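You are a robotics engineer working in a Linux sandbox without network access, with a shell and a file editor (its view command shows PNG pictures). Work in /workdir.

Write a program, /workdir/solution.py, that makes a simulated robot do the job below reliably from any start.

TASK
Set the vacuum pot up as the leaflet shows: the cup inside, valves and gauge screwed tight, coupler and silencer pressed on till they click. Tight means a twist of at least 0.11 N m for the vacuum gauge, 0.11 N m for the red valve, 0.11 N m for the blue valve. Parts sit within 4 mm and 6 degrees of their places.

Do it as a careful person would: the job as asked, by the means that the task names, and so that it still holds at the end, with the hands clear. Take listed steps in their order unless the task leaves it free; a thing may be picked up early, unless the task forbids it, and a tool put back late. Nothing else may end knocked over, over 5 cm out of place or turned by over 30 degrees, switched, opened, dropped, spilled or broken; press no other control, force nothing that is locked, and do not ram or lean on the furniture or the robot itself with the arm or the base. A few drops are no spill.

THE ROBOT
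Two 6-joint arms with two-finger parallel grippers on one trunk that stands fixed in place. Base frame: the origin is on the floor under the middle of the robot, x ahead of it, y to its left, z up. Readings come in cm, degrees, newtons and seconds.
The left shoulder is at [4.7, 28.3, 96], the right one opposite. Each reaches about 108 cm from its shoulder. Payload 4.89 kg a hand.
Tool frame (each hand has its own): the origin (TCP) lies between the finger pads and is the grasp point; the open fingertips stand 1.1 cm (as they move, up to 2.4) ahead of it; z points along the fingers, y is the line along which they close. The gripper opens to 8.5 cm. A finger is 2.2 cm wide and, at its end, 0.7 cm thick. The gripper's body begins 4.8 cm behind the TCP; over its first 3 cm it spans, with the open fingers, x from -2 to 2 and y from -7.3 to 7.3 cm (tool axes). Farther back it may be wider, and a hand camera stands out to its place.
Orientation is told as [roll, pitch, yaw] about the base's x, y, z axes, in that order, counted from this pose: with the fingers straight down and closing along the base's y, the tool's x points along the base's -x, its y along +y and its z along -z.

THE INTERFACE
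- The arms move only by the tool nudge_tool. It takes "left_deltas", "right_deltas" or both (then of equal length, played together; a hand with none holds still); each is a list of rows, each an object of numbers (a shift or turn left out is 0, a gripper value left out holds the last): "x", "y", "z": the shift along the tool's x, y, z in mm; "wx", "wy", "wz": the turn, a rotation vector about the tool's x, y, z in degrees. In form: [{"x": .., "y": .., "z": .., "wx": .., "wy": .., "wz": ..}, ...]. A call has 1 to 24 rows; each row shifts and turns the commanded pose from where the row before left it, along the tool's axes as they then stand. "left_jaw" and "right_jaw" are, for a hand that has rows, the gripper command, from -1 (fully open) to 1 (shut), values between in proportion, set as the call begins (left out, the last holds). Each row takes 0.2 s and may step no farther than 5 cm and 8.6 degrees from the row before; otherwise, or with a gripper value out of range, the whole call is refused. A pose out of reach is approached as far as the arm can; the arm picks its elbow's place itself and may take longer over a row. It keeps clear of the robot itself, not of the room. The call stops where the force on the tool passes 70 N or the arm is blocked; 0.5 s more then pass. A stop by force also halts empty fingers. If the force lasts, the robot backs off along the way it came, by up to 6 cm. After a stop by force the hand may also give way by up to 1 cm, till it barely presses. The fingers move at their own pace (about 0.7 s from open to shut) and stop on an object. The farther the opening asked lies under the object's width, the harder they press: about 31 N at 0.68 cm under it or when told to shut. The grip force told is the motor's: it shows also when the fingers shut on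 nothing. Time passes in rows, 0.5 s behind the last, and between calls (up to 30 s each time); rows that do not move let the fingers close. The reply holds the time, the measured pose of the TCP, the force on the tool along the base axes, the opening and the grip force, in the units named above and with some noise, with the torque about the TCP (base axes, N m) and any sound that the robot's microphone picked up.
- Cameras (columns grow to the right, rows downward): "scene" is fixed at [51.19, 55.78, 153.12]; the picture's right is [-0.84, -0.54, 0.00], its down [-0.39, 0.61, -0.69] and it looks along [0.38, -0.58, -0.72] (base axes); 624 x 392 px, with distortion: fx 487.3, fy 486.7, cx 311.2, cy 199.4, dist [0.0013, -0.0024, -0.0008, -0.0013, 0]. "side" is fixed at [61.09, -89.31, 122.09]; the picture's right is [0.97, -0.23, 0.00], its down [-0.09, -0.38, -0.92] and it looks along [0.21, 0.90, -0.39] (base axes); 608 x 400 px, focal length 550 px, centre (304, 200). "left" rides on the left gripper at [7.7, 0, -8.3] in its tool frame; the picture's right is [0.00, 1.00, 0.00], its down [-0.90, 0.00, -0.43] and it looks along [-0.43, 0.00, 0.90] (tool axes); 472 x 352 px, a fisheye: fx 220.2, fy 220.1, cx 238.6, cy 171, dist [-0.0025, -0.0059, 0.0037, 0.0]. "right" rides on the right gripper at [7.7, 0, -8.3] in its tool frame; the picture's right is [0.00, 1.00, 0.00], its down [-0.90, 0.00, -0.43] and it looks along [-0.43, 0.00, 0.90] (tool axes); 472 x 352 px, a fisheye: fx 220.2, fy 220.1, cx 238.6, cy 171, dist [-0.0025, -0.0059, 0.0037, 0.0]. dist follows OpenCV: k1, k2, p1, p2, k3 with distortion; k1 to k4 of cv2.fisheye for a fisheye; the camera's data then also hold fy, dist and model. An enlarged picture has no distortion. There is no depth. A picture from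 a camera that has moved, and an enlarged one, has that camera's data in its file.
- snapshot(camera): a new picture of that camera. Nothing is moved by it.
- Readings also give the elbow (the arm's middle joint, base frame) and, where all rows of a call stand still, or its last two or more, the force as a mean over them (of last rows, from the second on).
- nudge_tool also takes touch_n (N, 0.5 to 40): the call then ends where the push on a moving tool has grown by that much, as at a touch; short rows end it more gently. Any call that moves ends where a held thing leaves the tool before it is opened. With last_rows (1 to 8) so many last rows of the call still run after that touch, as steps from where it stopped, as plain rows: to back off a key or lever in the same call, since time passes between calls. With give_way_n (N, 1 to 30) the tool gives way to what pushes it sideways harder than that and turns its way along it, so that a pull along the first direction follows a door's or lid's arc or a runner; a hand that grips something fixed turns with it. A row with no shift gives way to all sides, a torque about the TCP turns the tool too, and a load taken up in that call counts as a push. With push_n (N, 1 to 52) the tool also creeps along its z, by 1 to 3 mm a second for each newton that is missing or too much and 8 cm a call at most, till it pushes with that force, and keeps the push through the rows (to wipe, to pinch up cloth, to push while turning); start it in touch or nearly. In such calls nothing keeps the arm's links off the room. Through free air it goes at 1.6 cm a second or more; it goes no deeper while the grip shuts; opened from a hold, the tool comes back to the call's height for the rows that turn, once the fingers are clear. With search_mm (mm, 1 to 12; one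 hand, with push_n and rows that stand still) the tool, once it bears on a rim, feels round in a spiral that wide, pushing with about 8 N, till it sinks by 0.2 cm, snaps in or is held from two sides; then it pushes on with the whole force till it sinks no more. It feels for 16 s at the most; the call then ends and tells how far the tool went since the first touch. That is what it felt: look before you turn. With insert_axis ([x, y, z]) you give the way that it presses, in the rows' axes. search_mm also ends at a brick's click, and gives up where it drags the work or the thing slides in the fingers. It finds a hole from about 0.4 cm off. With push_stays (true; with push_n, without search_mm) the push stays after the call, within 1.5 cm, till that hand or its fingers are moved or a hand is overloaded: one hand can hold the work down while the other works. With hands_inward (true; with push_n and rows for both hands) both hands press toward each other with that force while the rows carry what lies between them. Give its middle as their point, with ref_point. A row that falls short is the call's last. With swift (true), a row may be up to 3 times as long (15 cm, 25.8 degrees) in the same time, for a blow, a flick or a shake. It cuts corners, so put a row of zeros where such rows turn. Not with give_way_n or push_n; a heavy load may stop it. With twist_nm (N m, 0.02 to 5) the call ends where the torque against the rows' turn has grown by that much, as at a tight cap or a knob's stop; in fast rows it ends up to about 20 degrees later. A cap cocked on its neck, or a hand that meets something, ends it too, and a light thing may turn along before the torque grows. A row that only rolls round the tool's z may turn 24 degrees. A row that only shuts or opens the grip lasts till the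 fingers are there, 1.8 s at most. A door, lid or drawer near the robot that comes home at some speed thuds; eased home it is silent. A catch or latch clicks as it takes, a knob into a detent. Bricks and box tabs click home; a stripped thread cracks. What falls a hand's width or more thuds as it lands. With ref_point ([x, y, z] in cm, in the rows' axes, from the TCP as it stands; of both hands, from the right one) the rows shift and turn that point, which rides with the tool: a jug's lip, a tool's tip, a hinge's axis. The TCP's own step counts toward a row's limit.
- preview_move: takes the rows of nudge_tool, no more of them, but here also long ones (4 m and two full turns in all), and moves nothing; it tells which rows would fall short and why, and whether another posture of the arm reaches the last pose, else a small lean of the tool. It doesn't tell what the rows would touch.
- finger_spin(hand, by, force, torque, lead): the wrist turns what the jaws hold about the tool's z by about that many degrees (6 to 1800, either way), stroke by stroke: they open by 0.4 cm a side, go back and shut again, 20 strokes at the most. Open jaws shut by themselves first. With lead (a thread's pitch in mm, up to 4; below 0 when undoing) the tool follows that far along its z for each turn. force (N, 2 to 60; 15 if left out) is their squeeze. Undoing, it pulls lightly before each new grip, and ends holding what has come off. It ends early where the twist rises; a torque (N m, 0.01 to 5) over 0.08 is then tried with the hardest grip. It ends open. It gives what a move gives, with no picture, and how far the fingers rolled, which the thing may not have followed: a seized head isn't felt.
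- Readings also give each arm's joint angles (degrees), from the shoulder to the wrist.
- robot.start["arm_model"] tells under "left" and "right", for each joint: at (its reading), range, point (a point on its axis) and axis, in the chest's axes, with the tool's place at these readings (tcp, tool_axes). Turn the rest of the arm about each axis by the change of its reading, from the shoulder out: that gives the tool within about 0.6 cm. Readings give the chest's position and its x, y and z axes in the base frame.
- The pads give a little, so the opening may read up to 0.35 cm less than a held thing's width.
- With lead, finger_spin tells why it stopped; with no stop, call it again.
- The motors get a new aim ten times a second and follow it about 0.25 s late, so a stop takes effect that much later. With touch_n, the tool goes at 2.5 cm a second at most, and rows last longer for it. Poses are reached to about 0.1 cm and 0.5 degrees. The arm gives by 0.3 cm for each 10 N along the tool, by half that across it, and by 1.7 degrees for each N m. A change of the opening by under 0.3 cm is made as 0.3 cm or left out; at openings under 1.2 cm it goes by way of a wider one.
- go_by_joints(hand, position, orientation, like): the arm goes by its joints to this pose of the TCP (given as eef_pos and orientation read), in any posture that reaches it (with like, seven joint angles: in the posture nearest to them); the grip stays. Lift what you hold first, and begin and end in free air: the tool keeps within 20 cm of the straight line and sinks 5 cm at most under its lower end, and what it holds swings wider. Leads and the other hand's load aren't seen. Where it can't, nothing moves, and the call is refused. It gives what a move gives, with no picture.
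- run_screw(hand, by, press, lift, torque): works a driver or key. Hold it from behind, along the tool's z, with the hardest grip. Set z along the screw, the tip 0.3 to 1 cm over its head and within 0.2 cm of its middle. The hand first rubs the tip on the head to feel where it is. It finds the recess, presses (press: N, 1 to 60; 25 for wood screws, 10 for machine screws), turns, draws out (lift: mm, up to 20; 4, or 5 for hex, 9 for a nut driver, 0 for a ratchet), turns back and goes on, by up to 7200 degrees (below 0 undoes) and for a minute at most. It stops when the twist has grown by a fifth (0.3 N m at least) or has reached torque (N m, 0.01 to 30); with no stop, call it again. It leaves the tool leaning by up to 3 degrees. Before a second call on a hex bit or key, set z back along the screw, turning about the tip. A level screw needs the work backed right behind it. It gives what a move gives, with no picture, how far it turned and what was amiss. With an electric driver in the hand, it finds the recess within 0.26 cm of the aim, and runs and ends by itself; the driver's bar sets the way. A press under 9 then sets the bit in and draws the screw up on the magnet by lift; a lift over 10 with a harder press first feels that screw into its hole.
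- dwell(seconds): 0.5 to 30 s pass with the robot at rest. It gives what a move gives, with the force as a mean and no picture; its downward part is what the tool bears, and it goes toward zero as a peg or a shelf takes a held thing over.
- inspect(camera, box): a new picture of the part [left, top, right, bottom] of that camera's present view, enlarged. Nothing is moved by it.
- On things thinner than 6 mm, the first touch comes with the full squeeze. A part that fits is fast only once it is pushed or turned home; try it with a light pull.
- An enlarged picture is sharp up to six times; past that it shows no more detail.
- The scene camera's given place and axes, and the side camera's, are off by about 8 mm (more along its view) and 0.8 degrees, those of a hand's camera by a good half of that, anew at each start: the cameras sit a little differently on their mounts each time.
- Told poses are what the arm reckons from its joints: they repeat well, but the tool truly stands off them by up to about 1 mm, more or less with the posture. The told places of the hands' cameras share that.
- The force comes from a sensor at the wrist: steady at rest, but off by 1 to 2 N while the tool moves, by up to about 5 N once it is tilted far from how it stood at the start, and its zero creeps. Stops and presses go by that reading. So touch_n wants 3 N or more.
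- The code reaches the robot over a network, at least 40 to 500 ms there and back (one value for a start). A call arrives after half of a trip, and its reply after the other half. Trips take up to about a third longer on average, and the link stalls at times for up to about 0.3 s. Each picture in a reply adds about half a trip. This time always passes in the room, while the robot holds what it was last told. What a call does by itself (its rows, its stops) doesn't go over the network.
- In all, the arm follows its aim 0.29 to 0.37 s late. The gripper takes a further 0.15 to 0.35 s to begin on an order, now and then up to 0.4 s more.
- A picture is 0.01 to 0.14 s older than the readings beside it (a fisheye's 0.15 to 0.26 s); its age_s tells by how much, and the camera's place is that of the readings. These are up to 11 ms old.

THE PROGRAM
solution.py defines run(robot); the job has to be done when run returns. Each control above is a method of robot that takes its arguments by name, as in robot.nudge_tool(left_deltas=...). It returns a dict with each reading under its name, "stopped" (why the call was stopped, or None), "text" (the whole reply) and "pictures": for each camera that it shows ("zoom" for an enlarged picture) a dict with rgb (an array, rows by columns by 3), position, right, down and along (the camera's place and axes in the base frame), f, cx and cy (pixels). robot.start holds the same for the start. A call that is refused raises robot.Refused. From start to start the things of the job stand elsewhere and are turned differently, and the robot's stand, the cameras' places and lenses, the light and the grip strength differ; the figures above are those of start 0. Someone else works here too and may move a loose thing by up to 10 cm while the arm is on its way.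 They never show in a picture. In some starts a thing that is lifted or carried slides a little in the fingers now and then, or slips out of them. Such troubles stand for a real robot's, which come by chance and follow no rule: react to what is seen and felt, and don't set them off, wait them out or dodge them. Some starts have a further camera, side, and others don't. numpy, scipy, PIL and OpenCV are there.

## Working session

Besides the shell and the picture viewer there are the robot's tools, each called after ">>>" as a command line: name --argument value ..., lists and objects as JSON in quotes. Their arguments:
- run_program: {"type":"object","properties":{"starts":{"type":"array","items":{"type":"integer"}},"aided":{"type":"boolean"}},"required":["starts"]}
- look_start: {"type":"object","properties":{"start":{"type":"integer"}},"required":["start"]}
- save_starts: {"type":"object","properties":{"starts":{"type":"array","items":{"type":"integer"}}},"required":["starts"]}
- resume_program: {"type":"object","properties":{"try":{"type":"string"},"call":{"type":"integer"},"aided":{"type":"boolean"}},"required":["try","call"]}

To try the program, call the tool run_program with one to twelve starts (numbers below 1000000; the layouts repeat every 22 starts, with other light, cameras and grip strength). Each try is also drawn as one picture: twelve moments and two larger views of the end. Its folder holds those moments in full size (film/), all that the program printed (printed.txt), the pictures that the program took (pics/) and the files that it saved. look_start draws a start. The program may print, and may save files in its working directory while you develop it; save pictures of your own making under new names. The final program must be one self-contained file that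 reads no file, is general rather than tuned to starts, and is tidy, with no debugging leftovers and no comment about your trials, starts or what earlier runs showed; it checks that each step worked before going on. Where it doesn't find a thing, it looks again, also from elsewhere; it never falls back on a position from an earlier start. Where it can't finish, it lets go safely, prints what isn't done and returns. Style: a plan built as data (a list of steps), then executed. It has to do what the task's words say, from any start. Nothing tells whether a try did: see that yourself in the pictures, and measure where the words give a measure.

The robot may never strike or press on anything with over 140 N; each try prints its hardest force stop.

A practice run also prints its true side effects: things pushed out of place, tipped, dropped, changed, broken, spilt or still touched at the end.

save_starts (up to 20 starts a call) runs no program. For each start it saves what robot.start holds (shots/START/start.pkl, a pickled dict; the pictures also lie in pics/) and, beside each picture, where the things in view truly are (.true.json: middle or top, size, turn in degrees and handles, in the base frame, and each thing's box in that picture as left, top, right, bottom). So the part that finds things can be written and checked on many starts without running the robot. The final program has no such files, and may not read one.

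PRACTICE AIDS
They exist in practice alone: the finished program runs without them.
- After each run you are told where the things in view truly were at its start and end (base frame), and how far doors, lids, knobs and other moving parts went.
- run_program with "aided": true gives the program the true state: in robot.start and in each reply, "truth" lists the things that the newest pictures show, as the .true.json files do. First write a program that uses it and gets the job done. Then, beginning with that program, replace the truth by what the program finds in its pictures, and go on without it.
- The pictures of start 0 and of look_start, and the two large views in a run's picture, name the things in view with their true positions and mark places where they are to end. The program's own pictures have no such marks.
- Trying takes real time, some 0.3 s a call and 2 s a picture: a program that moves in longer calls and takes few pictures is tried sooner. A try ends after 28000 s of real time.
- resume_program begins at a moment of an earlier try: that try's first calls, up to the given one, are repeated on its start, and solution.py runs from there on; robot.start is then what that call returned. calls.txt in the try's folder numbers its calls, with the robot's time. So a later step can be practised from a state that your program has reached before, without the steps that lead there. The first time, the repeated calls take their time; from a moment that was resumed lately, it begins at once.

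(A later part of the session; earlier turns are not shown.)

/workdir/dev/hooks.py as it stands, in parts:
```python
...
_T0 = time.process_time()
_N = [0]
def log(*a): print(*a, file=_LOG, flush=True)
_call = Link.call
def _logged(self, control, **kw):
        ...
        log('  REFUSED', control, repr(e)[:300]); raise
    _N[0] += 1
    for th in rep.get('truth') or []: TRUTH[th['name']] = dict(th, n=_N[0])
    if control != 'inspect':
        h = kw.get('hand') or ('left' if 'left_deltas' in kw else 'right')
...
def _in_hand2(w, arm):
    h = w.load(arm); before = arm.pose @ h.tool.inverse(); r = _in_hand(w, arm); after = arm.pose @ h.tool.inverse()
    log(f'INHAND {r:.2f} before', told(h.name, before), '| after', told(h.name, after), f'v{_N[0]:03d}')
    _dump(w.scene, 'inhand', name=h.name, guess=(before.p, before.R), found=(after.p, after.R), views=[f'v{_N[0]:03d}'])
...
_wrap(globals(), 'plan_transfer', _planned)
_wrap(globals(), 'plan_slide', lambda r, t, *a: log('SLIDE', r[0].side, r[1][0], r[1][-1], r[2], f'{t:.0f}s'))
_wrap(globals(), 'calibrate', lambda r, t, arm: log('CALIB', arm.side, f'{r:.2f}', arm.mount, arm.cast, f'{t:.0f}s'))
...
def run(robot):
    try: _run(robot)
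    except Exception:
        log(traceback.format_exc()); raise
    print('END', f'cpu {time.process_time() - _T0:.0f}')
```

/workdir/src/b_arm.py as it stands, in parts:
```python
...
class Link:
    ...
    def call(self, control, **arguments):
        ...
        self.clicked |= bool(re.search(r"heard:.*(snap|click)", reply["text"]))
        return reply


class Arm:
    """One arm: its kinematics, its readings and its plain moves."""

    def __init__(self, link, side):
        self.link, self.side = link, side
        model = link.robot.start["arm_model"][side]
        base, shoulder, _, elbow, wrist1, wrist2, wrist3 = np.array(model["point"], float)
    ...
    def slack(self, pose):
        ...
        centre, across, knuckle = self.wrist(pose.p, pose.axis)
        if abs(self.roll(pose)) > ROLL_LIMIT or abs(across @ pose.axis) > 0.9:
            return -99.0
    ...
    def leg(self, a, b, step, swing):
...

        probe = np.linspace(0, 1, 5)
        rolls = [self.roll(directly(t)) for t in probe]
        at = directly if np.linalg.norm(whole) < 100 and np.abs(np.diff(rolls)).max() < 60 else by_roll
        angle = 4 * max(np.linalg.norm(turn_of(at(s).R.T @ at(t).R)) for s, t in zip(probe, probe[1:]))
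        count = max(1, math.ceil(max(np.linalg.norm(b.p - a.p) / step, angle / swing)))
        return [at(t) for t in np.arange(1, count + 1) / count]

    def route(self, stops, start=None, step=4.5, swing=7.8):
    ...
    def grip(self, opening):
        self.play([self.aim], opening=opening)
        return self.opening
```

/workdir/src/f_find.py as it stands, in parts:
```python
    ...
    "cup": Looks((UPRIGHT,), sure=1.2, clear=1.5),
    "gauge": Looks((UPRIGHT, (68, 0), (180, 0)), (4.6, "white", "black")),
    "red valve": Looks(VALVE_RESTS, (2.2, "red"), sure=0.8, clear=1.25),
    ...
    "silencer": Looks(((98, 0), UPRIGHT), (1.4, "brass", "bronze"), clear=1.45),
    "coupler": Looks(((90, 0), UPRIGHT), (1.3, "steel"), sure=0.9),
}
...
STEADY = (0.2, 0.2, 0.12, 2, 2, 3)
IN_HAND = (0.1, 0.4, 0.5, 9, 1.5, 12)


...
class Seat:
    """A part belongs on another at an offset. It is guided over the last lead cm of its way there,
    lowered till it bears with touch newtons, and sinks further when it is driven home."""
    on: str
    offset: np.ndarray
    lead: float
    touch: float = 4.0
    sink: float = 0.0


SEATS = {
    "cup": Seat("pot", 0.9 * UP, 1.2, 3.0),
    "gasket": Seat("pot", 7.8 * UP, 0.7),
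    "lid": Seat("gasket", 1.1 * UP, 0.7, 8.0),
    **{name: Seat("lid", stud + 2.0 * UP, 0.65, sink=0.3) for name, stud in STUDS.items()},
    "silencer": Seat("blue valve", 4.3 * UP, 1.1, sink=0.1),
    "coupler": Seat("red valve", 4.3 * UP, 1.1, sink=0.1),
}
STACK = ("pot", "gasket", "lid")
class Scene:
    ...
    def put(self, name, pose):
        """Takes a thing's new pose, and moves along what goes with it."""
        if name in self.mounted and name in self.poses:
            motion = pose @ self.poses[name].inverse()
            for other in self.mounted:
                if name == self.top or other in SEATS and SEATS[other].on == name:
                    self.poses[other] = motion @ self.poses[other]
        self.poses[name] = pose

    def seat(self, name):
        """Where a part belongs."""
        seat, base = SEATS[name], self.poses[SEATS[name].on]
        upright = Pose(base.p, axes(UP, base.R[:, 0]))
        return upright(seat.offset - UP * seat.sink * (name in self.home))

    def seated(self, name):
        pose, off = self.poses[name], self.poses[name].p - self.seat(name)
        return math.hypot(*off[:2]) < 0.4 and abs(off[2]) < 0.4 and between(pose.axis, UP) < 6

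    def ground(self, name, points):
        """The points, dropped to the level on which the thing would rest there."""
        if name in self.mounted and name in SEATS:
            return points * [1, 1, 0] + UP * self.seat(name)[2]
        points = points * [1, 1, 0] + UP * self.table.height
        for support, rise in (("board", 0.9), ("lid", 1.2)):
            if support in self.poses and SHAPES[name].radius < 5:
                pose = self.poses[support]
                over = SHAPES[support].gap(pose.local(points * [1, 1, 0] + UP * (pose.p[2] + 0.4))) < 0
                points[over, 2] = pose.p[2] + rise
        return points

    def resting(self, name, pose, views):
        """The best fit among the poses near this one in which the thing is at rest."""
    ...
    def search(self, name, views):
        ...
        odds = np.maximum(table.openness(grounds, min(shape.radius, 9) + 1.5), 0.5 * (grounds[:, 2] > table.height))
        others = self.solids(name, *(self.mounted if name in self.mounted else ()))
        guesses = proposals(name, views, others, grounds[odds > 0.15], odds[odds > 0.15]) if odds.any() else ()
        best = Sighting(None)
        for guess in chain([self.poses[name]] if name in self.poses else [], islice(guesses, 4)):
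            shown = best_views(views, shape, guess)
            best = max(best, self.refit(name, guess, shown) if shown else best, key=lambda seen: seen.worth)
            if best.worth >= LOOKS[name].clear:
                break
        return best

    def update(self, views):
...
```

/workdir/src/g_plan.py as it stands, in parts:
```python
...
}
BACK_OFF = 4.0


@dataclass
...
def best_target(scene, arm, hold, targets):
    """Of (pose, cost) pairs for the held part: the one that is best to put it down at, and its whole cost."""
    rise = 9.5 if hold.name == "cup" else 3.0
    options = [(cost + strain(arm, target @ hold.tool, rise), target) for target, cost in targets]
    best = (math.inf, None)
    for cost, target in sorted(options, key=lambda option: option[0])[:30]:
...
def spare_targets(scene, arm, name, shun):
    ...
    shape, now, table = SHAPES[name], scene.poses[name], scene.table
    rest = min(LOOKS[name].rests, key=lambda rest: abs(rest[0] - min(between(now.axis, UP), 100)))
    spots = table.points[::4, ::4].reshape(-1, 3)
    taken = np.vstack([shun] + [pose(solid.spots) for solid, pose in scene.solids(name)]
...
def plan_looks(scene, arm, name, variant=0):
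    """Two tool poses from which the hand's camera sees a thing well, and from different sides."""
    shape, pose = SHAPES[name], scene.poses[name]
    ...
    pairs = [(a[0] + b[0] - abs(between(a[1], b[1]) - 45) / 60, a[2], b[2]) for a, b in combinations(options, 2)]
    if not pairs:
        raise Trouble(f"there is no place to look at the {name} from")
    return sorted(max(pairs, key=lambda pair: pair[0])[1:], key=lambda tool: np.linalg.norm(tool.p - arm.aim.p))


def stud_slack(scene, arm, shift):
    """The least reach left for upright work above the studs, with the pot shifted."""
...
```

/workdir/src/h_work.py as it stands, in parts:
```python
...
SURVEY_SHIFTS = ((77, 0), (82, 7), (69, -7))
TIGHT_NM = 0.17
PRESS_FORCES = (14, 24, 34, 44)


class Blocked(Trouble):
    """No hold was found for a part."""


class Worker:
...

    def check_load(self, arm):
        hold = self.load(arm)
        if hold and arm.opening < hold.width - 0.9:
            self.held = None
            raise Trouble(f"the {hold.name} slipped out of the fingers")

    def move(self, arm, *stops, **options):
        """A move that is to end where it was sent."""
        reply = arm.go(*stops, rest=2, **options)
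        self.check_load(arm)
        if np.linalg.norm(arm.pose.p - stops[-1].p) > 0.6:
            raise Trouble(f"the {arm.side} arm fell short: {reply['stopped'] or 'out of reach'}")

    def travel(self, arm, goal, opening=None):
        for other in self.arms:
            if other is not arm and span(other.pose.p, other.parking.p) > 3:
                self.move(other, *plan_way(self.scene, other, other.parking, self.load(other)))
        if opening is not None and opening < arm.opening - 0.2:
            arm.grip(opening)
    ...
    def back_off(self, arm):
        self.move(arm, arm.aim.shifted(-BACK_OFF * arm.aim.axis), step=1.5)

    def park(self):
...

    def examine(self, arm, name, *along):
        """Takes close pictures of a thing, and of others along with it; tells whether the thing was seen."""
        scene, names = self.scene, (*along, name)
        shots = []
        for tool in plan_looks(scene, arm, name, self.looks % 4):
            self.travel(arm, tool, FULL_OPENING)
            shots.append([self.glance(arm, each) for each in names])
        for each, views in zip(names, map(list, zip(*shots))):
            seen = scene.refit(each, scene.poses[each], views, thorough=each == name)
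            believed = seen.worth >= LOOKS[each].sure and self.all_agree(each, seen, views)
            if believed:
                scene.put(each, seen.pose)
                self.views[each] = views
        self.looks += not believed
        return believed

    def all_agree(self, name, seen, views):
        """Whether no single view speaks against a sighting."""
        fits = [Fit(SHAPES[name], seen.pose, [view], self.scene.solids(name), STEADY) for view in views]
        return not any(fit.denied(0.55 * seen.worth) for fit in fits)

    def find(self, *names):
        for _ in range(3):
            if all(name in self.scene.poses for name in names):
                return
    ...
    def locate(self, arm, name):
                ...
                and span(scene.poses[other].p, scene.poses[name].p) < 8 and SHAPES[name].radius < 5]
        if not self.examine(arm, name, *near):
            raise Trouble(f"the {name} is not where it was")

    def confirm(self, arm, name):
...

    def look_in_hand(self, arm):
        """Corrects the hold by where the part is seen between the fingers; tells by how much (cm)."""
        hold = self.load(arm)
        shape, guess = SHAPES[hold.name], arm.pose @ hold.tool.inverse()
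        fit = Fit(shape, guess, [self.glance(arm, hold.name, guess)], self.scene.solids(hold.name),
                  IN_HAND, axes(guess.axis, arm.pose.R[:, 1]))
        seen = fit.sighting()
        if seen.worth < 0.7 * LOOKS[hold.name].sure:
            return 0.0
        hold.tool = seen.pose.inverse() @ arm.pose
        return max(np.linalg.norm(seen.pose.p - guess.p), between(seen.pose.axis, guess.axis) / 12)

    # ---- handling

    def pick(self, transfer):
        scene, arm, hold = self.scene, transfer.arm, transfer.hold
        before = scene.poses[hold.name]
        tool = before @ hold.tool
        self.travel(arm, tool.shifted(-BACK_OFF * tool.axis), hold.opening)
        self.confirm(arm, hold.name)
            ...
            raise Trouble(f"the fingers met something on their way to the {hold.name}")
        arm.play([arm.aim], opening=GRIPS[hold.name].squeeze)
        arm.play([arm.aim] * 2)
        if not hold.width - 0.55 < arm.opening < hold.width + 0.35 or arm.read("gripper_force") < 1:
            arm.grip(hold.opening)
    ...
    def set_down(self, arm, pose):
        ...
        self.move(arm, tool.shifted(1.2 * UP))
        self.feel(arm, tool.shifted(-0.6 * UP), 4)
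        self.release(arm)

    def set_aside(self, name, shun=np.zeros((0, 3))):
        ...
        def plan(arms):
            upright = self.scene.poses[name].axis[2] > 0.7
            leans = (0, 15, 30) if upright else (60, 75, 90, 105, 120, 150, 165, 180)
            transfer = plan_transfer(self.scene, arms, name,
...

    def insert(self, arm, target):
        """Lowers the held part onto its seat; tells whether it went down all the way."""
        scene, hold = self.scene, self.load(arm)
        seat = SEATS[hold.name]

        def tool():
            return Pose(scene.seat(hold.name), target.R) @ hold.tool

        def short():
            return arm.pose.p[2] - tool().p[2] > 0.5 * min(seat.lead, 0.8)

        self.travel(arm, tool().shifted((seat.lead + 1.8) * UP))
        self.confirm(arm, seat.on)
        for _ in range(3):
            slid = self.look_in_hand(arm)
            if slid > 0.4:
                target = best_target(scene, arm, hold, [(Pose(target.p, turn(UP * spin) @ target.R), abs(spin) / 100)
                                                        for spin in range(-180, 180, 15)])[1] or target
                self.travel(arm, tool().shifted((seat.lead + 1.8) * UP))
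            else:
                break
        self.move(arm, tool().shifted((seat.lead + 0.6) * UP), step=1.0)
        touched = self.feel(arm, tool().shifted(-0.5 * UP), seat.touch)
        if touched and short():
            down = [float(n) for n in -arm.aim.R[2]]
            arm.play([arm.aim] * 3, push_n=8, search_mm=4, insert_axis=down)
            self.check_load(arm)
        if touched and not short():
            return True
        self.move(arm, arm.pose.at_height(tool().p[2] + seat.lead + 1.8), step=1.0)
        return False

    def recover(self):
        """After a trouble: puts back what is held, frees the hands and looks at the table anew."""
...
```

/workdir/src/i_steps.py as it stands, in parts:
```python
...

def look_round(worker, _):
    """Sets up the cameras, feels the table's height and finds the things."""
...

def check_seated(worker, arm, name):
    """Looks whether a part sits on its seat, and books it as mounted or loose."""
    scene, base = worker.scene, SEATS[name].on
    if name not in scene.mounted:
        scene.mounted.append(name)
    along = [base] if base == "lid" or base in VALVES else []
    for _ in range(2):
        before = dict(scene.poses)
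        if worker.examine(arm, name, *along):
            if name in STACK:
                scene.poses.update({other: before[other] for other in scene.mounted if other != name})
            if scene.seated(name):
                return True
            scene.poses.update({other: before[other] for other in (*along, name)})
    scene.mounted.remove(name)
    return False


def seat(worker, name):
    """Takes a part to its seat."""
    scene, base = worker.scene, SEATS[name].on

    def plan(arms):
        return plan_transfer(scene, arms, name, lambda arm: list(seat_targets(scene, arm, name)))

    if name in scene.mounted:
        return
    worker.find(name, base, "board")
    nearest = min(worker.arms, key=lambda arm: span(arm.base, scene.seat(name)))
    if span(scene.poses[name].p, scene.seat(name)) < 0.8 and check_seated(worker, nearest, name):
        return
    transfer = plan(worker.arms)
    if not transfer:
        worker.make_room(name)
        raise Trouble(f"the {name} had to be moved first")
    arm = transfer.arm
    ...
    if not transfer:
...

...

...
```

```bash
cd /workdir && cp -r src /tmp/src_019 && python3 - <<'EOF'
import re
def sub(f, a, b, n=1):
    s = open('src/'+f).read(); assert s.count(a) >= 1, (f, a); assert n != 1 or s.count(a) == 1, (f, a, s.count(a)); open('src/'+f, 'w').write(s.replace(a, b))
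# ---- arms
sub('b_arm.py', '''        if abs(self.roll(pose)) > ROLL_LIMIT or abs(across @ pose.axis) > 0.9:''',
'''        if abs(self.roll(pose)) > ROLL_LIMIT or not -0.76 < np.sign(self.offset) * across @ pose.axis < 0.9:''')
sub('b_arm.py', '''        probe = np.linspace(0, 1, 5)
        rolls = [self.roll(directly(t)) for t in probe]
        at = directly if np.linalg.norm(whole) < 100 and np.abs(np.diff(rolls)).max() < 60 else by_roll
        angle = 4 * max(np.linalg.norm(turn_of(at(s).R.T @ at(t).R)) for s, t in zip(probe, probe[1:]))
        count = max(1, math.ceil(max(np.linalg.norm(b.p - a.p) / step, angle / swing)))
        return [at(t) for t in np.arange(1, count + 1) / count]
''', '''        rolls = [self.roll(directly(t)) for t in np.linspace(0, 1, 5)]
        at = directly if np.linalg.norm(whole) < 100 and np.abs(np.diff(rolls)).max() < 60 else by_roll
        count = max(math.ceil(np.linalg.norm(b.p - a.p) / step), 1 if at is directly else 4)
        for _ in range(5):
            poses = [at(t) for t in np.linspace(0, 1, count + 1)]
            widest = max(np.linalg.norm(turn_of(p.R.T @ q.R)) for p, q in zip(poses, poses[1:]))
            if widest <= swing:
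                break
            count = min(math.ceil(count * widest / swing), count + 40)
        return poses[1:]
''')
sub('b_arm.py', '''        self.play([self.aim], opening=opening)
        return self.opening
''', '''        if self.play([self.aim], opening=opening)["stopped"]:
            self.play([self.aim], opening=opening)
        return self.opening
''')
sub('b_arm.py', '''        return reply


class Arm:''', '''        return reply

    def take_click(self):
        """Whether a click was heard since this was last asked."""
        clicked, self.clicked = self.clicked, False
        return clicked


class Arm:''')
# ---- finding
sub('f_find.py', '''    "gauge": Looks((UPRIGHT, (68, 0), (180, 0)), (4.6, "white", "black")),''', '''    "gauge": Looks((UPRIGHT, (68, 0), (90, 0), (180, 0)), (4.6, "white", "black")),''')
sub('f_find.py', '''    "coupler": Looks(((90, 0), UPRIGHT), (1.3, "steel"), sure=0.9),''', '''    "coupler": Looks(((90, 0), UPRIGHT), (1.3, "steel"), sure=0.9, clear=1.5),''')
sub('f_find.py', '''IN_HAND = (0.1, 0.4, 0.5, 9, 1.5, 12)
''', '''IN_HAND = np.array([0.4, 0.04, 0.4, 1, 3, 1])
''')
sub('f_find.py', '''    """A part belongs on another at an offset. It is guided over the last lead cm of its way there,
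    lowered till it bears with touch newtons, and sinks further when it is driven home."""
    on: str
    offset: np.ndarray
    lead: float
    touch: float = 4.0
    sink: float = 0.0


SEATS = {
    "cup": Seat("pot", 0.9 * UP, 1.2, 3.0),
    "gasket": Seat("pot", 7.8 * UP, 0.7),
    "lid": Seat("gasket", 1.1 * UP, 0.7, 8.0),
    **{name: Seat("lid", stud + 2.0 * UP, 0.65, sink=0.3) for name, stud in STUDS.items()},
    "silencer": Seat("blue valve", 4.3 * UP, 1.1, sink=0.1),
    "coupler": Seat("red valve", 4.3 * UP, 1.1, sink=0.1),
}''', '''    """A part belongs on another at an offset. From hover cm above, it is lowered till it bears with touch
    newtons; over the last lead cm it is guided. It sinks further when it is driven home."""
    on: str
    offset: np.ndarray
    hover: float
    lead: float
    touch: float = 4.0
    sink: float = 0.0


SEATS = {
    "cup": Seat("pot", 0.9 * UP, 9.0, 1.2, 3.0),
    "gasket": Seat("pot", 7.8 * UP, 2.5, 0.7),
    "lid": Seat("gasket", 1.1 * UP, 2.5, 0.7, 8.0),
    **{name: Seat("lid", stud + 2.0 * UP, 2.5, 0.65, sink=0.3) for name, stud in STUDS.items()},
    "silencer": Seat("blue valve", 4.3 * UP, 2.9, 1.1, sink=0.1),
    "coupler": Seat("red valve", 4.3 * UP, 2.9, 1.1, sink=0.1),
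}''')
sub('f_find.py', '''        """Takes a thing's new pose, and moves along what goes with it."""
        if name in self.mounted and name in self.poses:
            motion = pose @ self.poses[name].inverse()
            for other in self.mounted:
                if name == self.top or other in SEATS and SEATS[other].on == name:
                    self.poses[other] = motion @ self.poses[other]
        self.poses[name] = pose

    def seat(self, name):
        """Where a part belongs."""
        seat, base = SEATS[name], self.poses[SEATS[name].on]
        upright = Pose(base.p, axes(UP, base.R[:, 0]))
        return upright(seat.offset - UP * seat.sink * (name in self.home))

    def seated(self, name):
        pose, off = self.poses[name], self.poses[name].p - self.seat(name)
        return math.hypot(*off[:2]) < 0.4 and abs(off[2]) < 0.4 and between(pose.axis, UP) < 6

    def ground(self, name, points):
        """The points, dropped to the level on which the thing would rest there."""
        if name in self.mounted and name in SEATS:
            return points * [1, 1, 0] + UP * self.seat(name)[2]
        points = points * [1, 1, 0] + UP * self.table.height
        for support, rise in (("board", 0.9), ("lid", 1.2)):
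            if support in self.poses and SHAPES[name].radius < 5:
                pose = self.poses[support]
                over = SHAPES[support].gap(pose.local(points * [1, 1, 0] + UP * (pose.p[2] + 0.4))) < 0
                points[over, 2] = pose.p[2] + rise
        return points
''', '''        """Takes a thing's new pose, evened to its ground if it is close to that, and moves along what goes with it."""
        lowest = min(pose(SHAPES[name].hull), key=lambda point: point[2])
        rise = self.ground(name, pose(SHAPES[name].middle[None]))[0, 2] - lowest[2]
        pose = pose.shifted(rise * UP) if abs(rise) < 0.3 else pose
        if name in self.mounted and name in self.poses:
            old = self.poses[name]
            spin = turn(UP * wrap(bearing(pose.R[:, 0]) - bearing(old.R[:, 0])))
            motion = Pose(flat(pose.p), spin) @ Pose(-flat(old.p))
            for other in self.mounted:
                if name in STACK or other in SEATS and SEATS[other].on == name:
                    self.poses[other] = motion @ self.poses[other]
        self.poses[name] = pose

    def level(self, name):
        """The height at which a part belongs."""
        if name not in SEATS:
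            return self.table.height
        seat = SEATS[name]
        return self.level(seat.on) + seat.offset[2] - seat.sink * (name in self.home)

    def seat(self, name):
        """Where a part belongs."""
        return flat(self.poses[SEATS[name].on](flat(SEATS[name].offset))) + UP * self.level(name)

    def seated(self, name, pose):
        off = pose.p - self.seat(name)
        return math.hypot(*off[:2]) < 0.4 and -0.4 < off[2] < 0.45 and between(pose.axis, UP) < 6

    def ground(self, name, points):
        """The points, dropped to the level on which the thing would rest there."""
        if name in self.mounted:
            return flat(points) + UP * self.level(name)
        points = flat(points) + UP * self.table.height
        if name in STACK and "pot" in self.poses:
            top = self.poses[self.top].p
            points[np.linalg.norm(flat(points - top), axis=1) < 8, 2] = top[2] + SHAPES[self.top].height
        for support, rise in (("board", 0.9), ("lid", 1.2)):
            if support in self.poses and SHAPES[name].radius < 5:
                pose = self.poses[support]
                over = SHAPES[support].gap(pose.local(flat(points) + UP * (pose.p[2] + 0.4))) < 0
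                points[over, 2] = pose.p[2] + rise
        return points
''')
sub('f_find.py', '''        others = self.solids(name, *(self.mounted if name in self.mounted else ()))
        guesses = proposals(name, views, others, grounds[odds > 0.15], odds[odds > 0.15]) if odds.any() else ()
        best = Sighting(None)
        for guess in chain([self.poses[name]] if name in self.poses else [], islice(guesses, 4)):
            shown = best_views(views, shape, guess)
            best = max(best, self.refit(name, guess, shown) if shown else best, key=lambda seen: seen.worth)
            if best.worth >= LOOKS[name].clear:
                break
        return best
''', '''        others, high = self.solids(name, *(self.mounted if name in self.mounted else ())), grounds[:, 2] > table.height + 3
        guesses = [islice(proposals(name, views, others, grounds[layer], odds[layer]), count)
                   for layer, count in ((~high & (odds > 0.15), 4), (high, 2)) if layer.any()]
        best = Sighting(None)
        for guess in chain([self.poses[name]] if name in self.poses else [], *guesses):
            shown = best_views(views, shape, guess)
            seen = self.refit(name, guess, shown) if shown else best
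            if seen.outline > 0.45 and seen.worth > best.worth:
                best = seen
            if best.worth >= LOOKS[name].clear:
                break
        return best
''')
EOF
cd dev; export OMP_NUM_THREADS=1; cat lay.py; cat t5.py; grep -ho "heard:[^/]*" ../runs/*/log.txt | sort | uniq -c
```

```text
from off import *
import json
def truth(n):
    T={}
    for f in glob.glob(f'/workdir/shots/{n}/pics/*.true.json'):
        for t in json.load(open(f))['things']: T[t['name']]=t
    return T
if __name__=='__main__':
  ims=[]
  B=dict(L=np.array([6,42.]),R=np.array([6,-42.]))
  for n in range(20):
    T=truth(n); im=np.full((55*4,90*4,3),255,np.uint8)
    P=lambda p:(int((45-p[1])*4),int((107-p[0])*4))
    c=lambda k:np.array(T[k]['centre'][:2])
    pot=c('vacuum pot')
    for k,r,col in (('vacuum pot',8.1,(90,90,90)),('gasket',8.7,(230,100,0)),('pot lid',8.1,(0,180,180)),('silicone cup',2.8,(255,0,200)),('vacuum gauge',2.5,(0,0,0)),('red valve',2.2,(255,0,0)),('blue valve',2.2,(0,0,255)),('hose coupler',1.8,(120,120,120)),('silencer',1.5,(180,140,0))):
        if k in T: cv2.circle(im,P(c(k)),int(r*4),col,2 if r>3 else -1)
    b=T['fittings board']; u=heading(b['yaw'])[:2]; w=heading(b['yaw']+90)[:2]
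    cv2.polylines(im,[np.array([P(c('fittings board')+s*14.5*u+t*2.5*w) for s,t in((1,1),(1,-1),(-1,-1),(-1,1))])],True,(140,90,50),2)
    for s in B.values():
        cv2.circle(im,P(s),int(86.5*4),(0,200,0),1)
    cv2.putText(im,str(n),(3,14),0,.5,(0,0,0)); cv2.rectangle(im,(0,0),im.shape[1::-1],(0,0,0)); ims.append(im)
  sheet(ims,cols=4)
from off import *
import os
class FakeRobot:
    def __init__(s,n): s.start=pickle.load(open(f'/workdir/shots/{n}/start.pkl','rb'))
def scene_of(n):
    f=f'/tmp/scene{n}.pkl'
    if not os.path.exists(f):
        vs=[v for v in views(n) if v.name.endswith('sur')]; sc=Scene(Table(74.,[],[])); sc.update(vs); pickle.dump(sc,open(f,'wb'))
    return pickle.load(open(f,'rb'))
if __name__=='__main__':
  for n in map(int,sys.argv[1:]):
    sc=scene_of(n); link=Link(FakeRobot(n)); arms=[Arm(link,s) for s in SIDES]
    print('---',n,'missing',[k for k in LOOKS if k not in sc.poses])
    for name in ('cup','gasket','lid','slide','blue valve','red valve','gauge','silencer','coupler'):
        t0=time.time()
        if name=='slide':
            arm,track,blocked=plan_slide(sc,arms); print('slide',arm.side,track[0].round(0),(track[-1]-track[0]).round(0),blocked,'%.1fs'%(time.time()-t0))
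            sc.put('lid',sc.poses['lid'].shifted(track[-1]-track[0])); continue
        if name not in sc.poses: continue
        T=plan_transfer(sc,arms,name,lambda arm:list(seat_targets(sc,arm,name)))
        if T:
            a=sc.poses[name]@T.hold.tool; b=T.target@T.hold.tool
            print(name.ljust(10),T.arm.side[0],'cost %.2f chord %.1f w %.1f open %.1f tilt %d/%d roll %d/%d slack %.1f/%.1f room %.2f/%.2f'%(T.cost,T.hold.chord,T.hold.width,T.hold.opening,between(a.axis,-UP),between(b.axis,-UP),T.arm.roll(a),T.arm.roll(b),T.arm.slack(a),T.arm.slack(b),approach_room(sc,T.arm,a,T.hold.opening),approach_room(sc,T.arm,b,T.hold.opening,[name])),T.hold.tool.p.round(1),'%.1fs'%(time.time()-t0),flush=True)
        else: print(name,'NO PLAN','%.1fs'%(time.time()-t0),flush=True)
        sc.poses[name]=T.target if T else Pose(sc.seat(name)); sc.mounted.append(name)
      4 heard: snap
      1 heard: thud
      1 heard: thud 
```

```bash
cd /workdir && python3 - <<'EOF'
def sub(f, a, b, n=1):
    s = open('src/'+f).read(); assert s.count(a) >= 1, (f, a); assert n != 1 or s.count(a) == 1, (f, a, s.count(a)); open('src/'+f, 'w').write(s.replace(a, b))
sub('g_plan.py', '''    rise = 9.5 if hold.name == "cup" else 3.0
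    options = [(cost + strain(arm, target @ hold.tool, rise), target) for target, cost in targets]
''', '''    options = [(cost + strain(arm, target @ hold.tool, SEATS[hold.name].hover), target) for target, cost in targets]
''')
sub('g_plan.py', '''    rest = min(LOOKS[name].rests, key=lambda rest: abs(rest[0] - min(between(now.axis, UP), 100)))
''', '''    rest = min(LOOKS[name].rests, key=lambda rest: abs(rest[0] - min(between(now.axis, UP), 100)))
''')
sub('g_plan.py', '''    """Two tool poses from which the hand's camera sees a thing well, and from different sides."""''',
'''    """Two tool poses from which the hand's camera sees a thing well, and from different sides; or none."""''')
sub('g_plan.py', '''    if not pairs:
        raise Trouble(f"there is no place to look at the {name} from")
    return sorted(max(pairs, key=lambda pair: pair[0])[1:], key=lambda tool: np.linalg.norm(tool.p - arm.aim.p))
''', '''    tools = max(pairs, key=lambda pair: pair[0], default=())[1:]
    return sorted(tools, key=lambda tool: np.linalg.norm(tool.p - arm.aim.p))
''')
s = open('src/g_plan.py').read()
s = s[:s.index('def stud_slack')] + '''def stud_slack(scene, arm, shift=0):
    """The least reach left for upright work above the studs, with the pot shifted."""
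    return min(arm.slack(arm.leaning(scene.poses["lid"](stud) + shift + 14 * UP, 0)) for stud in STUDS.values())


@dataclass
class Slide:
    """track: the points that the pot's middle passes. blocked: the loose parts that lie in the way."""
    arm: Arm
    track: np.ndarray
    blocked: list
    cost: float
    hold: Hold = None

    @property
    def shift(self):
        return self.track[-1] - self.track[0]


def with_knob_hold(scene, slide, knob_holds):
    """The slide with its best hold. The pads go ahead of and behind the knob, so that the pot can't tip."""
    options = []
    for hold in knob_holds:
        tool = scene.poses["lid"] @ hold.tool
        askew = min(between(tool.R[:, 1], sign * slide.shift) for sign in (1, -1))
        if askew < 40:
            cost = max(strain(slide.arm, tool.shifted(part * slide.shift), 2.5) for part in (0, 1))
            options.append((cost + max(0, 1.9 - hold.chord) + max(0, askew - 15) / 25, replace(hold)))
    options = [(cost + pick_cost(scene, slide.arm, hold), hold)
               for cost, hold in sorted(options, key=lambda option: option[0])[:8] if cost < math.inf]
    cost, hold = min(options, key=lambda option: option[0], default=(math.inf, None))
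    return replace(slide, cost=slide.cost + cost, hold=hold)


def plan_slide(scene, arms):
    """The best way to slide the pot to where an arm can work straight down on all studs."""
    table, start = scene.table, scene.poses["pot"].p
    outlines = {name: cKDTree(scene.poses[name](np.vstack([SHAPES[name].hull, SHAPES[name].spots]))[:, :2])
                for name in scene.loose + ["board"] if name in scene.poses}
    slides = []
    for shift, arm in product(([x, y, 0] for x in range(-24, 3, 1) for y in range(-36, 37, 2)), arms):
        end, slack = start + shift, stud_slack(scene, arm, shift)
        if slack < STUD_SLACK + 0.6 or table.at(table.to_edge, end) < 9:
            continue
        track = np.linspace(start, end, 25)
        gaps = {name: outline.query(track[:, :2])[0] - 7.4 for name, outline in outlines.items()}
        gaps["clutter"] = table.at(table.to_clutter, track) - 9
        blocked = [name for name, along in gaps.items() if along.min() < min(0.9, along[0] - 0.05)]
        if set(blocked) <= set(scene.loose):
            crowding = sum(max(0, 5 - gaps[name][-1]) + max(0, 16 - span(end, scene.poses[name](7 * UP)))
                           for name in scene.loose if name not in blocked)
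            cost = 0.04 * np.linalg.norm(shift) + 0.3 * max(0, 3 - slack) + 0.12 * crowding + 2.5 * len(blocked)
            slides.append(Slide(arm, track, blocked, cost))
    knob_holds = list(holds("lid", scene.poses["lid"], (0, 12, 24, 35, 45)))
    options = (with_knob_hold(scene, slide, knob_holds) for slide in sorted(slides, key=lambda slide: slide.cost)[:150])
    options = list(islice((slide for slide in options if slide.cost < math.inf), 20))
    if not options:
        raise Trouble("there is no free place for the pot within reach")
    return min(options, key=lambda slide: slide.cost)
'''
s = s.replace("BACK_OFF = 4.0\n", "BACK_OFF = 4.0\nSTUD_SLACK = 1.1\n")
open('src/g_plan.py', 'w').write(s)
EOF
cd dev; cat > t10.py <<'EOF'
from t5 import *
for n in map(int,sys.argv[1:]):
    sc=scene_of(n); link=Link(FakeRobot(n)); arms=[Arm(link,s) for s in SIDES]
    for name in ('cup','gasket','lid'):
        tg=list(seat_targets(sc,arms[0] if sc.poses['pot'].p[1]>0 else arms[1],name))
        sc.poses[name]=min(tg,key=lambda t:t[1])[0]; sc.mounted.append(name)
    t0=time.time(); sl=max(stud_slack(sc,a) for a in arms)
    if sl>STUD_SLACK+.3: print(n,'no slide %.1f'%sl); continue
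    try: s=plan_slide(sc,arms)
    except Trouble as e: print(n,e); continue
    tool=sc.poses['lid']@s.hold.tool
    print(n,'slack %.1f'%sl,s.arm.side,s.track[0].round(0),s.shift.round(0),s.blocked,'cost %.1f chord %.1f tilt %d askew %d tip %.2f  %.0fs'%(s.cost,s.hold.chord,between(tool.axis,-UP),min(between(tool.R[:,1],s.shift),between(tool.R[:,1],-s.shift)),s.hold.tool(UP*2.41)[2],time.time()-t0),flush=True)
EOF
export OMP_NUM_THREADS=1; ls /tmp/scene*.pkl | wc -l; (python3 t10.py 0 1 2 3 4 5 6 7 8 9 > /tmp/o1 2>&1 & python3 t10.py 10 11 12 13 14 15 16 17 18 19 > /tmp/o2 2>&1; wait); cat /tmp/o1 /tmp/o2 | cut -c1-200
```

```text
10
0 slack -8.0 right [94. -8. 74.] [-8. -8.  0.] [] cost 2.7 chord 1.7 tilt 24 askew 15 tip 1.63  8s
1 slack -7.5 right [90. -0. 74.] [ -3. -26.   0.] [] cost 2.5 chord 1.7 tilt 12 askew 6 tip 1.61  9s
2 no slide 1.5
3 slack -1.0 right [84. -4. 74.] [-6.  2.  0.] [] cost 0.8 chord 1.6 tilt 0 askew 11 tip 1.61  10s
4 slack -4.3 left [89. -5. 74.] [-4. 26.  0.] [] cost 2.2 chord 1.4 tilt 24 askew 8 tip 1.93  9s
5 slack -12.6 left [97.  3. 74.] [-10.  36.   0.] [] cost 3.2 chord 1.4 tilt 35 askew 15 tip 1.96  9s
6 no slide 1.4
7 slack -8.1 left [92. -1. 74.] [-5. 34.  0.] [] cost 2.5 chord 1.4 tilt 24 askew 8 tip 1.93  9s
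8 slack -9.6 left [94.  4. 74.] [-6. 28.  0.] [] cost 2.4 chord 1.4 tilt 24 askew 12 tip 1.93  9s
9 slack -0.6 left [85.  6. 74.] [ 0. 12.  0.] [] cost 0.9 chord 1.6 tilt 0 askew 0 tip 1.61  10s
Traceback (most recent call last):
  File "/workdir/dev/t10.py", line 5, in <module>
    tg=list(seat_targets(sc,arms[0] if sc.poses['pot'].p[1]>0 else arms[1],name))
                                       ~~~~~~~~^^^^^^^
KeyError: 'pot'
```

```bash
cd /workdir && python3 - <<'EOF'
def sub(f, a, b, n=1):
    s = open('src/'+f).read(); assert s.count(a) >= 1, (f, a); assert n != 1 or s.count(a) == 1, (f, a, s.count(a)); open('src/'+f, 'w').write(s.replace(a, b))
def between(f, a, b, new):
    s = open('src/'+f).read(); i = s.index(a); j = s.index(b, i); open('src/'+f, 'w').write(s[:i] + new + s[j:])
H = 'h_work.py'
between(H, '    def check_load', '    def travel', '''    def check_load(self, arm):
        hold = self.load(arm)
        if hold and arm.opening < hold.width - 0.9:
            self.scene.poses[hold.name], self.held = arm.pose @ hold.tool.inverse(), None
            raise Trouble(f"the {hold.name} slipped out of the fingers")

    def move(self, arm, *stops, **options):
        """A move that is to end where it was sent."""
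        for _ in range(3):
            reply = arm.go(*stops, rest=2, **options)
            self.check_load(arm)
            stops, miss = stops[-1:], np.linalg.norm(arm.pose.p - stops[-1].p)
            if reply["stopped"] or not 0.3 < miss < 3:
                break
        if miss > 0.6:
            raise Trouble(f"the {arm.side} arm fell short: {reply['stopped'] or 'out of reach'}")

''')
sub(H, '''        self.move(arm, arm.aim.shifted(-BACK_OFF * arm.aim.axis), step=1.5)
''', '''        self.move(arm, within_reach(arm, arm.aim.shifted(-BACK_OFF * arm.aim.axis)), step=1.5)
''')
between(H, '    def examine', '    def all_agree', '''    def examine(self, arm, name, *along):
        """The pose of a thing from close pictures, if they show it. The poses of those along with it are bettered."""
        scene, names = self.scene, (*along, name)
        for arm in sorted(self.arms, key=lambda other: other is not arm):
            tools = plan_looks(scene, arm, name, self.looks % 4)
            if tools:
                break
        else:
            raise Trouble(f"there is no place to look at the {name} from")
        shots = []
        for tool in tools:
            self.travel(arm, tool, FULL_OPENING)
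            shots.append([self.glance(arm, each) for each in names])
        for each, views in zip(names, map(list, zip(*shots))):
            seen = scene.refit(each, scene.poses[each], views, thorough=each == name)
            if seen.worth >= LOOKS[each].sure and self.all_agree(each, seen, views):
                self.views[each] = views
                if each == name:
                    return seen.pose
                scene.put(each, seen.pose)
        self.looks += 1
        return None

''')
sub(H, '''        if not self.examine(arm, name, *near):
            raise Trouble(f"the {name} is not where it was")
''', '''        pose = self.examine(arm, name, *near)
        if not pose:
            raise Trouble(f"the {name} is not where it was")
        scene.put(name, pose)
''')
between(H, '    def look_in_hand', '    # ---- handling', '''    def look_in_hand(self, arm):
        """Tells whether the held part has slid in the fingers, and if so corrects the hold."""
        hold = self.load(arm)
        shape, guess = SHAPES[hold.name], arm.pose @ hold.tool.inverse()
        view, others = self.glance(arm, hold.name, guess), self.scene.solids(hold.name)
        fits = (Fit(shape, guess, [view], others, IN_HAND * [wide, 1, wide, 1, wide ** 2, 1], arm.pose.R, hues=0)
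                for wide in (1, 2))
        seen = next((seen for seen in map(Fit.sighting, fits) if seen.outline > 0.55), None)
        if not seen:
            raise Trouble(f"the {hold.name} does not sit in the fingers as it should")
        middle = guess(shape.middle)
        shift = seen.pose(shape.middle) - middle
        slid = (np.linalg.norm(np.cross(shift, unit(middle - view.camera.p))) > 0.2 or np.linalg.norm(shift) > 0.5
                or between(seen.pose.axis, guess.axis) > 5)
        if slid:
            hold.tool = seen.pose.inverse() @ arm.pose
        return slid

''')
sub(H, '''        arm.play([arm.aim], opening=GRIPS[hold.name].squeeze)
        arm.play([arm.aim] * 2)
''', '''        arm.grip(GRIPS[hold.name].squeeze)
        arm.play([arm.aim] * 2)
''')
sub(H, '''        self.feel(arm, tool.shifted(-0.6 * UP), 4)
        self.release(arm)
''', '''        self.feel(arm, tool.shifted(-0.8 * UP), 4)
        self.release(arm)
''')
sub(H, "(60, 75, 90, 105, 120, 150, 165, 180)", "(60, 75, 90, 105, 115, 126, 135, 150)")
between(H, '    def insert', '    def recover', '''    def insert(self, arm, target):
        """Lowers the held part onto its seat; tells whether it went down all the way."""
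        scene, hold = self.scene, self.load(arm)
        seat = SEATS[hold.name]

        def tool(rise=0.0):
            return Pose(scene.seat(hold.name) + rise * UP, target.R) @ hold.tool

        def height():
            return arm.pose.p[2] - tool().p[2]

        self.travel(arm, tool(seat.hover))
        self.confirm(arm, seat.on)
        if self.look_in_hand(arm):
            spins = [(Pose(scene.seat(hold.name), turn(UP * spin) @ target.R), abs(spin) / 100)
                     for spin in range(-180, 180, 15)]
            target = best_target(scene, arm, hold, spins)[1]
            if not target:
                raise Trouble(f"the {hold.name} has slid too far in the fingers")
            self.travel(arm, tool(seat.hover))
        self.move(arm, tool(seat.lead + 0.6), step=0.5, touch_n=6)
        touched, short = self.feel(arm, tool(-0.9), seat.touch), 0.5 * min(seat.lead, 0.8)
        if touched and height() > short:
            arm.play([arm.aim] * 3, push_n=8, search_mm=5, insert_axis=[float(n) for n in -arm.aim.R[2]])
            self.check_load(arm)
        if touched and -0.55 < height() < short:
            return True
        self.move(arm, arm.pose.at_height(tool(seat.hover).p[2]), step=1.0)
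        return False

''')
S = 'i_steps.py'
between(S, 'def check_seated', '@dataclass(frozen=True)\nclass Step', '''def check_seated(worker, arm, name):
    """Looks whether a part sits on its seat, and books it as mounted or loose."""
    scene, base = worker.scene, SEATS[name].on
    if name not in scene.mounted:
        scene.mounted.append(name)
    for _ in range(2):
        pose = worker.examine(arm, name, *([] if base == "pot" else [base]))
        if pose and scene.seated(name, pose):
            scene.poses[name] = pose.at_height(scene.level(name))
            return True
    scene.mounted.remove(name)
    scene.home.discard(name)
    scene.poses[name] = pose or scene.poses[name]
    return False


def prepare(worker, name):
    """Plans how to take a part to its seat, from close looks at both; makes room where that is needed."""
    def plan(arms):
        return plan_transfer(worker.scene, arms, name, lambda arm: list(seat_targets(worker.scene, arm, name)))

    for _ in range(4):
        transfer = plan(worker.arms)
        if transfer:
            worker.locate(transfer.arm, SEATS[name].on)
            worker.locate(transfer.arm, name)
            transfer = plan([transfer.arm])
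        if transfer:
            return transfer
        worker.make_room(name)
    raise Trouble(f"no hold was found for the {name}")


def seat(worker, name):
    """Takes a part to its seat."""
    scene = worker.scene
    if name in scene.mounted:
        return
    worker.find(name, SEATS[name].on, "board")
    nearest = min(worker.arms, key=lambda arm: span(arm.base, scene.seat(name)))
    if span(scene.poses[name].p, scene.seat(name)) < 0.8 and check_seated(worker, nearest, name):
        return
    transfer = prepare(worker, name)
    worker.pick(transfer)
    worker.link.take_click()
    if not any(worker.insert(transfer.arm, transfer.target) for _ in range(3)):
        raise Trouble(f"the {name} does not go onto its seat")
    worker.release(transfer.arm)
    if not check_seated(worker, transfer.arm, name):
        raise Trouble(f"the {name} does not sit right")


def draw_near(worker, _):
    """Slides the closed pot by its knob to where an arm can work straight down on the studs."""
    scene = worker.scene
    if max(stud_slack(scene, arm) for arm in worker.arms) > STUD_SLACK:
        return
    slide = plan_slide(scene, worker.arms)
    for name in slide.blocked:
        worker.set_aside(name, np.vstack([point + 8 * circle(12) for point in slide.track]))
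    worker.locate(slide.arm, "lid")
    slide = plan_slide(scene, [slide.arm])
    if slide.blocked:
        raise Trouble("the pot's way is not clear")
    arm, tool = slide.arm, scene.poses["lid"] @ slide.hold.tool
    worker.travel(arm, tool.shifted(-BACK_OFF * tool.axis), slide.hold.opening)
    worker.confirm(arm, "lid")
    if worker.feel(arm, tool, 5, pace=0.35) or abs(arm.grip(0) - slide.hold.width) > 0.4:
        arm.grip(slide.hold.opening)
        raise Trouble("the fingers did not get hold of the lid's knob")
    stuck = worker.feel(arm, tool.shifted(slide.shift + 0.2 * unit(slide.shift)), 20, pace=0.5)
    slack = max(0.2, 2.2 * (arm.pose.p[2] - tool.p[2])) if stuck else 0.2
    arm.go(arm.aim.shifted(-slack * unit(slide.shift)).at_height(tool.p[2]), step=0.3, rest=2)
    scene.put("lid", scene.poses["lid"].shifted(flat(arm.pose.p - tool.p)))
    arm.grip(slide.hold.opening)
    worker.back_off(arm)
    worker.locate(arm, "lid")
    if not scene.seated("lid", scene.poses["lid"]) and not check_seated(worker, arm, "lid"):
        raise Trouble("the lid has left its seat")
    if stud_slack(scene, arm) < STUD_SLACK:
        raise Trouble("the pot did not come near enough")


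def touch_top(worker, name):
    """Brings the shut fingers of an arm straight down on a mounted part, and gives that arm."""
    scene = worker.scene
    point = scene.poses[name].p + UP * (SHAPES[name].height + tip_depth(0))
    options = [(strain(arm, tool, 1.0) + tilt + 2 * max(0, 1 - room(scene, arm, tool, 0, [name])), arm, tool)
               for arm, tilt, spin in product(worker.arms, (0, 2, 4), range(-90, 91, 15))
               for tool in [arm.leaning(point, tilt) @ Pose(np.zeros(3), turn(UP * spin))]]
    cost, arm, tool = min(options, key=lambda option: option[0])
    if cost == math.inf:
        raise Trouble(f"the {name} is out of reach")
    worker.travel(arm, within_reach(arm, tool.shifted(2 * UP)), 0.0)
    worker.move(arm, tool.shifted(0.8 * UP))
    if not worker.feel(arm, tool.shifted(-0.9 * UP), 3, pace=0.1):
        raise Trouble(f"the {name} was not felt under the fingers")
    return arm


def tighten(worker, name):
    """Screws a fitting down on its stud until the twist is there."""
    scene = worker.scene
    if name in scene.home:
        return
    width, depth = TURNING_GRIPS[name]
    arm = touch_top(worker, name)
    level = arm.pose.p[2] - tip_depth(0) - depth + tip_depth(width)
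    worker.move(arm, arm.aim.shifted(0.6 * UP))
    arm.grip(width + 1.2)
    if worker.feel(arm, arm.aim.at_height(level), 5, pace=0.35):
        raise Trouble(f"the fingers met something on their way round the {name}")
    turned = stops = 0
    for _ in range(9):
        worker.move(arm, arm.aim.at_height(level - min(PITCH * turned / 360, SEATS[name].sink)))
        reply = worker.link.call("finger_spin", hand=arm.side, by=400, force=15, torque=TIGHT_NM, lead=10 * PITCH)
        arm.aim, rolled = arm.pose, float(re.search(r"rolled: (-?[\\d.]+)", reply["text"]).group(1))
        gripped = arm.opening > width + 0.3
        turned += rolled
        stops = stops + 1 if gripped and "twist" in (reply["stopped"] or "") and (not stops or rolled < 30) else 0
        if stops == 2 or not gripped:
            break
    worker.move(arm, within_reach(arm, arm.aim.shifted(3.2 * UP)), step=1.5)
    if stops == 2:
        scene.home.add(name)
    if not check_seated(worker, arm, name) or stops < 2:
        raise Trouble(f"the {name} did not get tight")


def press(worker, name):
    """Presses a part down on its nipple with the shut fingers until it clicks."""
    scene = worker.scene
    if name in scene.home:
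        return
    arm = touch_top(worker, name)
    for force in PRESS_FORCES:
        arm.play([arm.aim] * 3, push_n=force)
        if worker.link.take_click():
            scene.home.add(name)
            break
    worker.move(arm, within_reach(arm, arm.aim.shifted(2.5 * UP)), step=1.0)
    if not check_seated(worker, arm, name) or name not in scene.home:
        raise Trouble(f"the {name} did not click on")


''')
sub(H, '''TIGHT_NM = 0.17
PRESS_FORCES = (14, 24, 34, 44)
''', '')
sub(S, '''def look_round(''', '''TIGHT_NM = 0.17
PITCH = 0.1
TURNING_GRIPS = {"gauge": (5.0, 1.9), "red valve": (2.2, 1.55), "blue valve": (2.2, 1.55)}  # width, depth under the top
PRESS_FORCES = (16, 26, 34, 44)


def look_round(''')
between(S, 'def next_step', '    try:\n        worker.let_go()', '''def open_steps(worker, finished):
    return [step for step in PLAN if step not in finished or step.part not in worker.scene.mounted]


def next_step(worker, steps, failures):
    """Of the first open panel: the step that failed least, and of those the one with the farthest seat."""
    def rank(step):
        away = min(span(arm.base, worker.scene.seat(step.part)) for arm in worker.arms)
        return failures[step], step.part == "gauge", -away

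    panel = [step for step in steps if step.panel == steps[0].panel]
    return min(panel, key=rank) if len(panel) > 1 else panel[0]


def run(robot):
    worker, finished, failures = Worker(robot), set(), Counter()
    troubled = False
    while (steps := open_steps(worker, finished)) and max(failures.values(), default=0) < ATTEMPTS:
        step = next_step(worker, steps, failures)
        finished.discard(step)
        try:
            if troubled:
                worker.recover()
            for action in step.actions:
                action(worker, step.part)
            finished.add(step)
            troubled = False
            print(f"Done: {step.goal}.")
        except (Trouble, robot.Refused) as trouble:
            failures[step] += 1
            troubled = True
            print(f"Trouble with {step.goal}: {trouble}.")
''')
sub(S, "    for step in pending:\n", "    for step in open_steps(worker, finished):\n")
EOF
python3 - <<'EOF'
s=open('/workdir/dev/hooks.py').read()
s=s.replace("""_wrap(globals(), 'plan_slide', lambda r, t, *a: log('SLIDE', r[0].side, r[1][0], r[1][-1], r[2], f'{t:.0f}s'))""",
"""_wrap(globals(), 'plan_slide', lambda r, t, *a: log('SLIDE', r.arm.side, r.track[0], r.shift, r.blocked, f'cost {r.cost:.1f} chord {r.hold.chord:.1f} {t:.0f}s'))""")
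s=s.replace("""    _N[0] += 1
""","""    _N[0] += 1
    if self.readings['clock'] > LIMIT[0]: log('TIME LIMIT'); raise SystemExit('time limit')
""").replace("_N = [0]\n","_N = [0]\nLIMIT = [2100]\n")
s=s.replace("log(f'INHAND {r:.2f} before'","log(f'INHAND {r} before'")
s=s.replace("""    try: _run(robot)
    except Exception:""","""    try: _run(robot)
    except SystemExit: print('TIME LIMIT')
    except Exception:""")
open('/workdir/dev/hooks.py','w').write(s)
EOF
cd /workdir; dev/b.sh; python3 -m pyflakes solution.py 2>&1 | head; python3 -c "import ast;ast.parse(open('solution.py').read())"
```

```text
python3.13: No module named pyflakes
```

```bash
cd /workdir && python3 - <<'EOF'
def sub(f, a, b, n=1):
    s = open('src/'+f).read(); assert s.count(a) >= 1, (f, a); assert n != 1 or s.count(a) == 1, (f, a, s.count(a)); open('src/'+f, 'w').write(s.replace(a, b))
sub('h_work.py', '''            self.scene.poses[hold.name], self.held = arm.pose @ hold.tool.inverse(), None
            raise Trouble''', '''            self.scene.poses[hold.name] = self.scene.dropped(hold.name, arm.pose @ hold.tool.inverse())
            self.held = None
            raise Trouble''')
sub('f_find.py', '''        lowest = min(pose(SHAPES[name].hull), key=lambda point: point[2])
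        rise = self.ground(name, pose(SHAPES[name].middle[None]))[0, 2] - lowest[2]
        pose = pose.shifted(rise * UP) if abs(rise) < 0.3 else pose
''', '''        dropped = self.dropped(name, pose)
        pose = dropped if abs(dropped.p[2] - pose.p[2]) < 0.3 else pose
''')
sub('f_find.py', '''    def resting(self''', '''    def dropped(self, name, pose):
        """The pose, lowered straight down to its ground."""
        shape = SHAPES[name]
        return Pose(rested(shape, pose.R, shape.middle, self.ground(name, pose([shape.middle]))[0]), pose.R)

    def resting(self''')
EOF
dev/b.sh; cd dev; cat > t11.py <<'EOF'
from off import *
for d in states(sys.argv[1],'update'):
    sc=d['scene']; t0=time.time()
    pot=sc.poses['pot']
    for k in list(sc.poses):
        if k not in sc.mounted: del sc.poses[k]
    if sc.mounted==['pot']: sc.poses={}
    sc.update(d['V']); row=[]
    for name in LOOKS:
        if name in sc.mounted and name!=sc.top: continue
        t=d['truth'].get(NAMES[name])
        if name not in sc.poses: row.append(f'{name} MISSING'); continue
        e=np.linalg.norm(boxmid(name,sc.poses[name])-t['centre']); dt=between(sc.poses[name].axis,UP)-t['tilt']
        if e>.4 or abs(dt)>12: row.append(f'{name} err {e:.1f} dt {dt:.0f} (tilt {t["tilt"]})')
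    print(d['id'],sc.mounted[-1],row,'%.0fs'%(time.time()-t0),flush=True)
EOF
export OMP_NUM_THREADS=1; (timeout 280 python3 t11.py '019_start[01]' > /tmp/o1 2>&1 & timeout 280 python3 t11.py '019_start[54]' > /tmp/o2 2>&1; wait); cat /tmp/o1 /tmp/o2 | cut -c1-200
```

```text
019_start0:42 pot ['gauge err 0.9 dt 13 (tilt 0)'] 30s
019_start0:174 lid ['gauge err 47.0 dt 68 (tilt 0)'] 33s
019_start0:235 lid ['gauge err 1.0 dt 0 (tilt 0)'] 32s
019_start0:431 red valve [] 17s
019_start0:474 red valve [] 9s
019_start0:524 red valve [] 17s
019_start0:586 silencer [] 16s
019_start0:647 coupler [] 5s
019_start0:674 coupler [] 4s
019_start0:701 coupler [] 4s
019_start0:728 coupler [] 5s
019_start0:755 coupler [] 4s
019_start0:782 coupler [] 4s
019_start1:42 pot ['gauge MISSING'] 38s
019_start1:203 lid ['gauge err 48.7 dt -0 (tilt 68)'] 30s
019_start4:42 pot [] 41s
019_start4:163 gasket [] 31s
019_start4:201 gasket [] 41s
019_start4:239 gasket ['coupler err 1.8 dt -83 (tilt 90)'] 43s
019_start4:302 gasket ['coupler err 1.6 dt -85 (tilt 90)'] 28s
019_start4:429 blue valve [] 18s
019_start4:505 red valve ['coupler err 1.8 dt -84 (tilt 90)'] 36s
019_start4:537 red valve ['gauge MISSING', 'coupler err 1.6 dt -85 (tilt 90)'] 37s
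```

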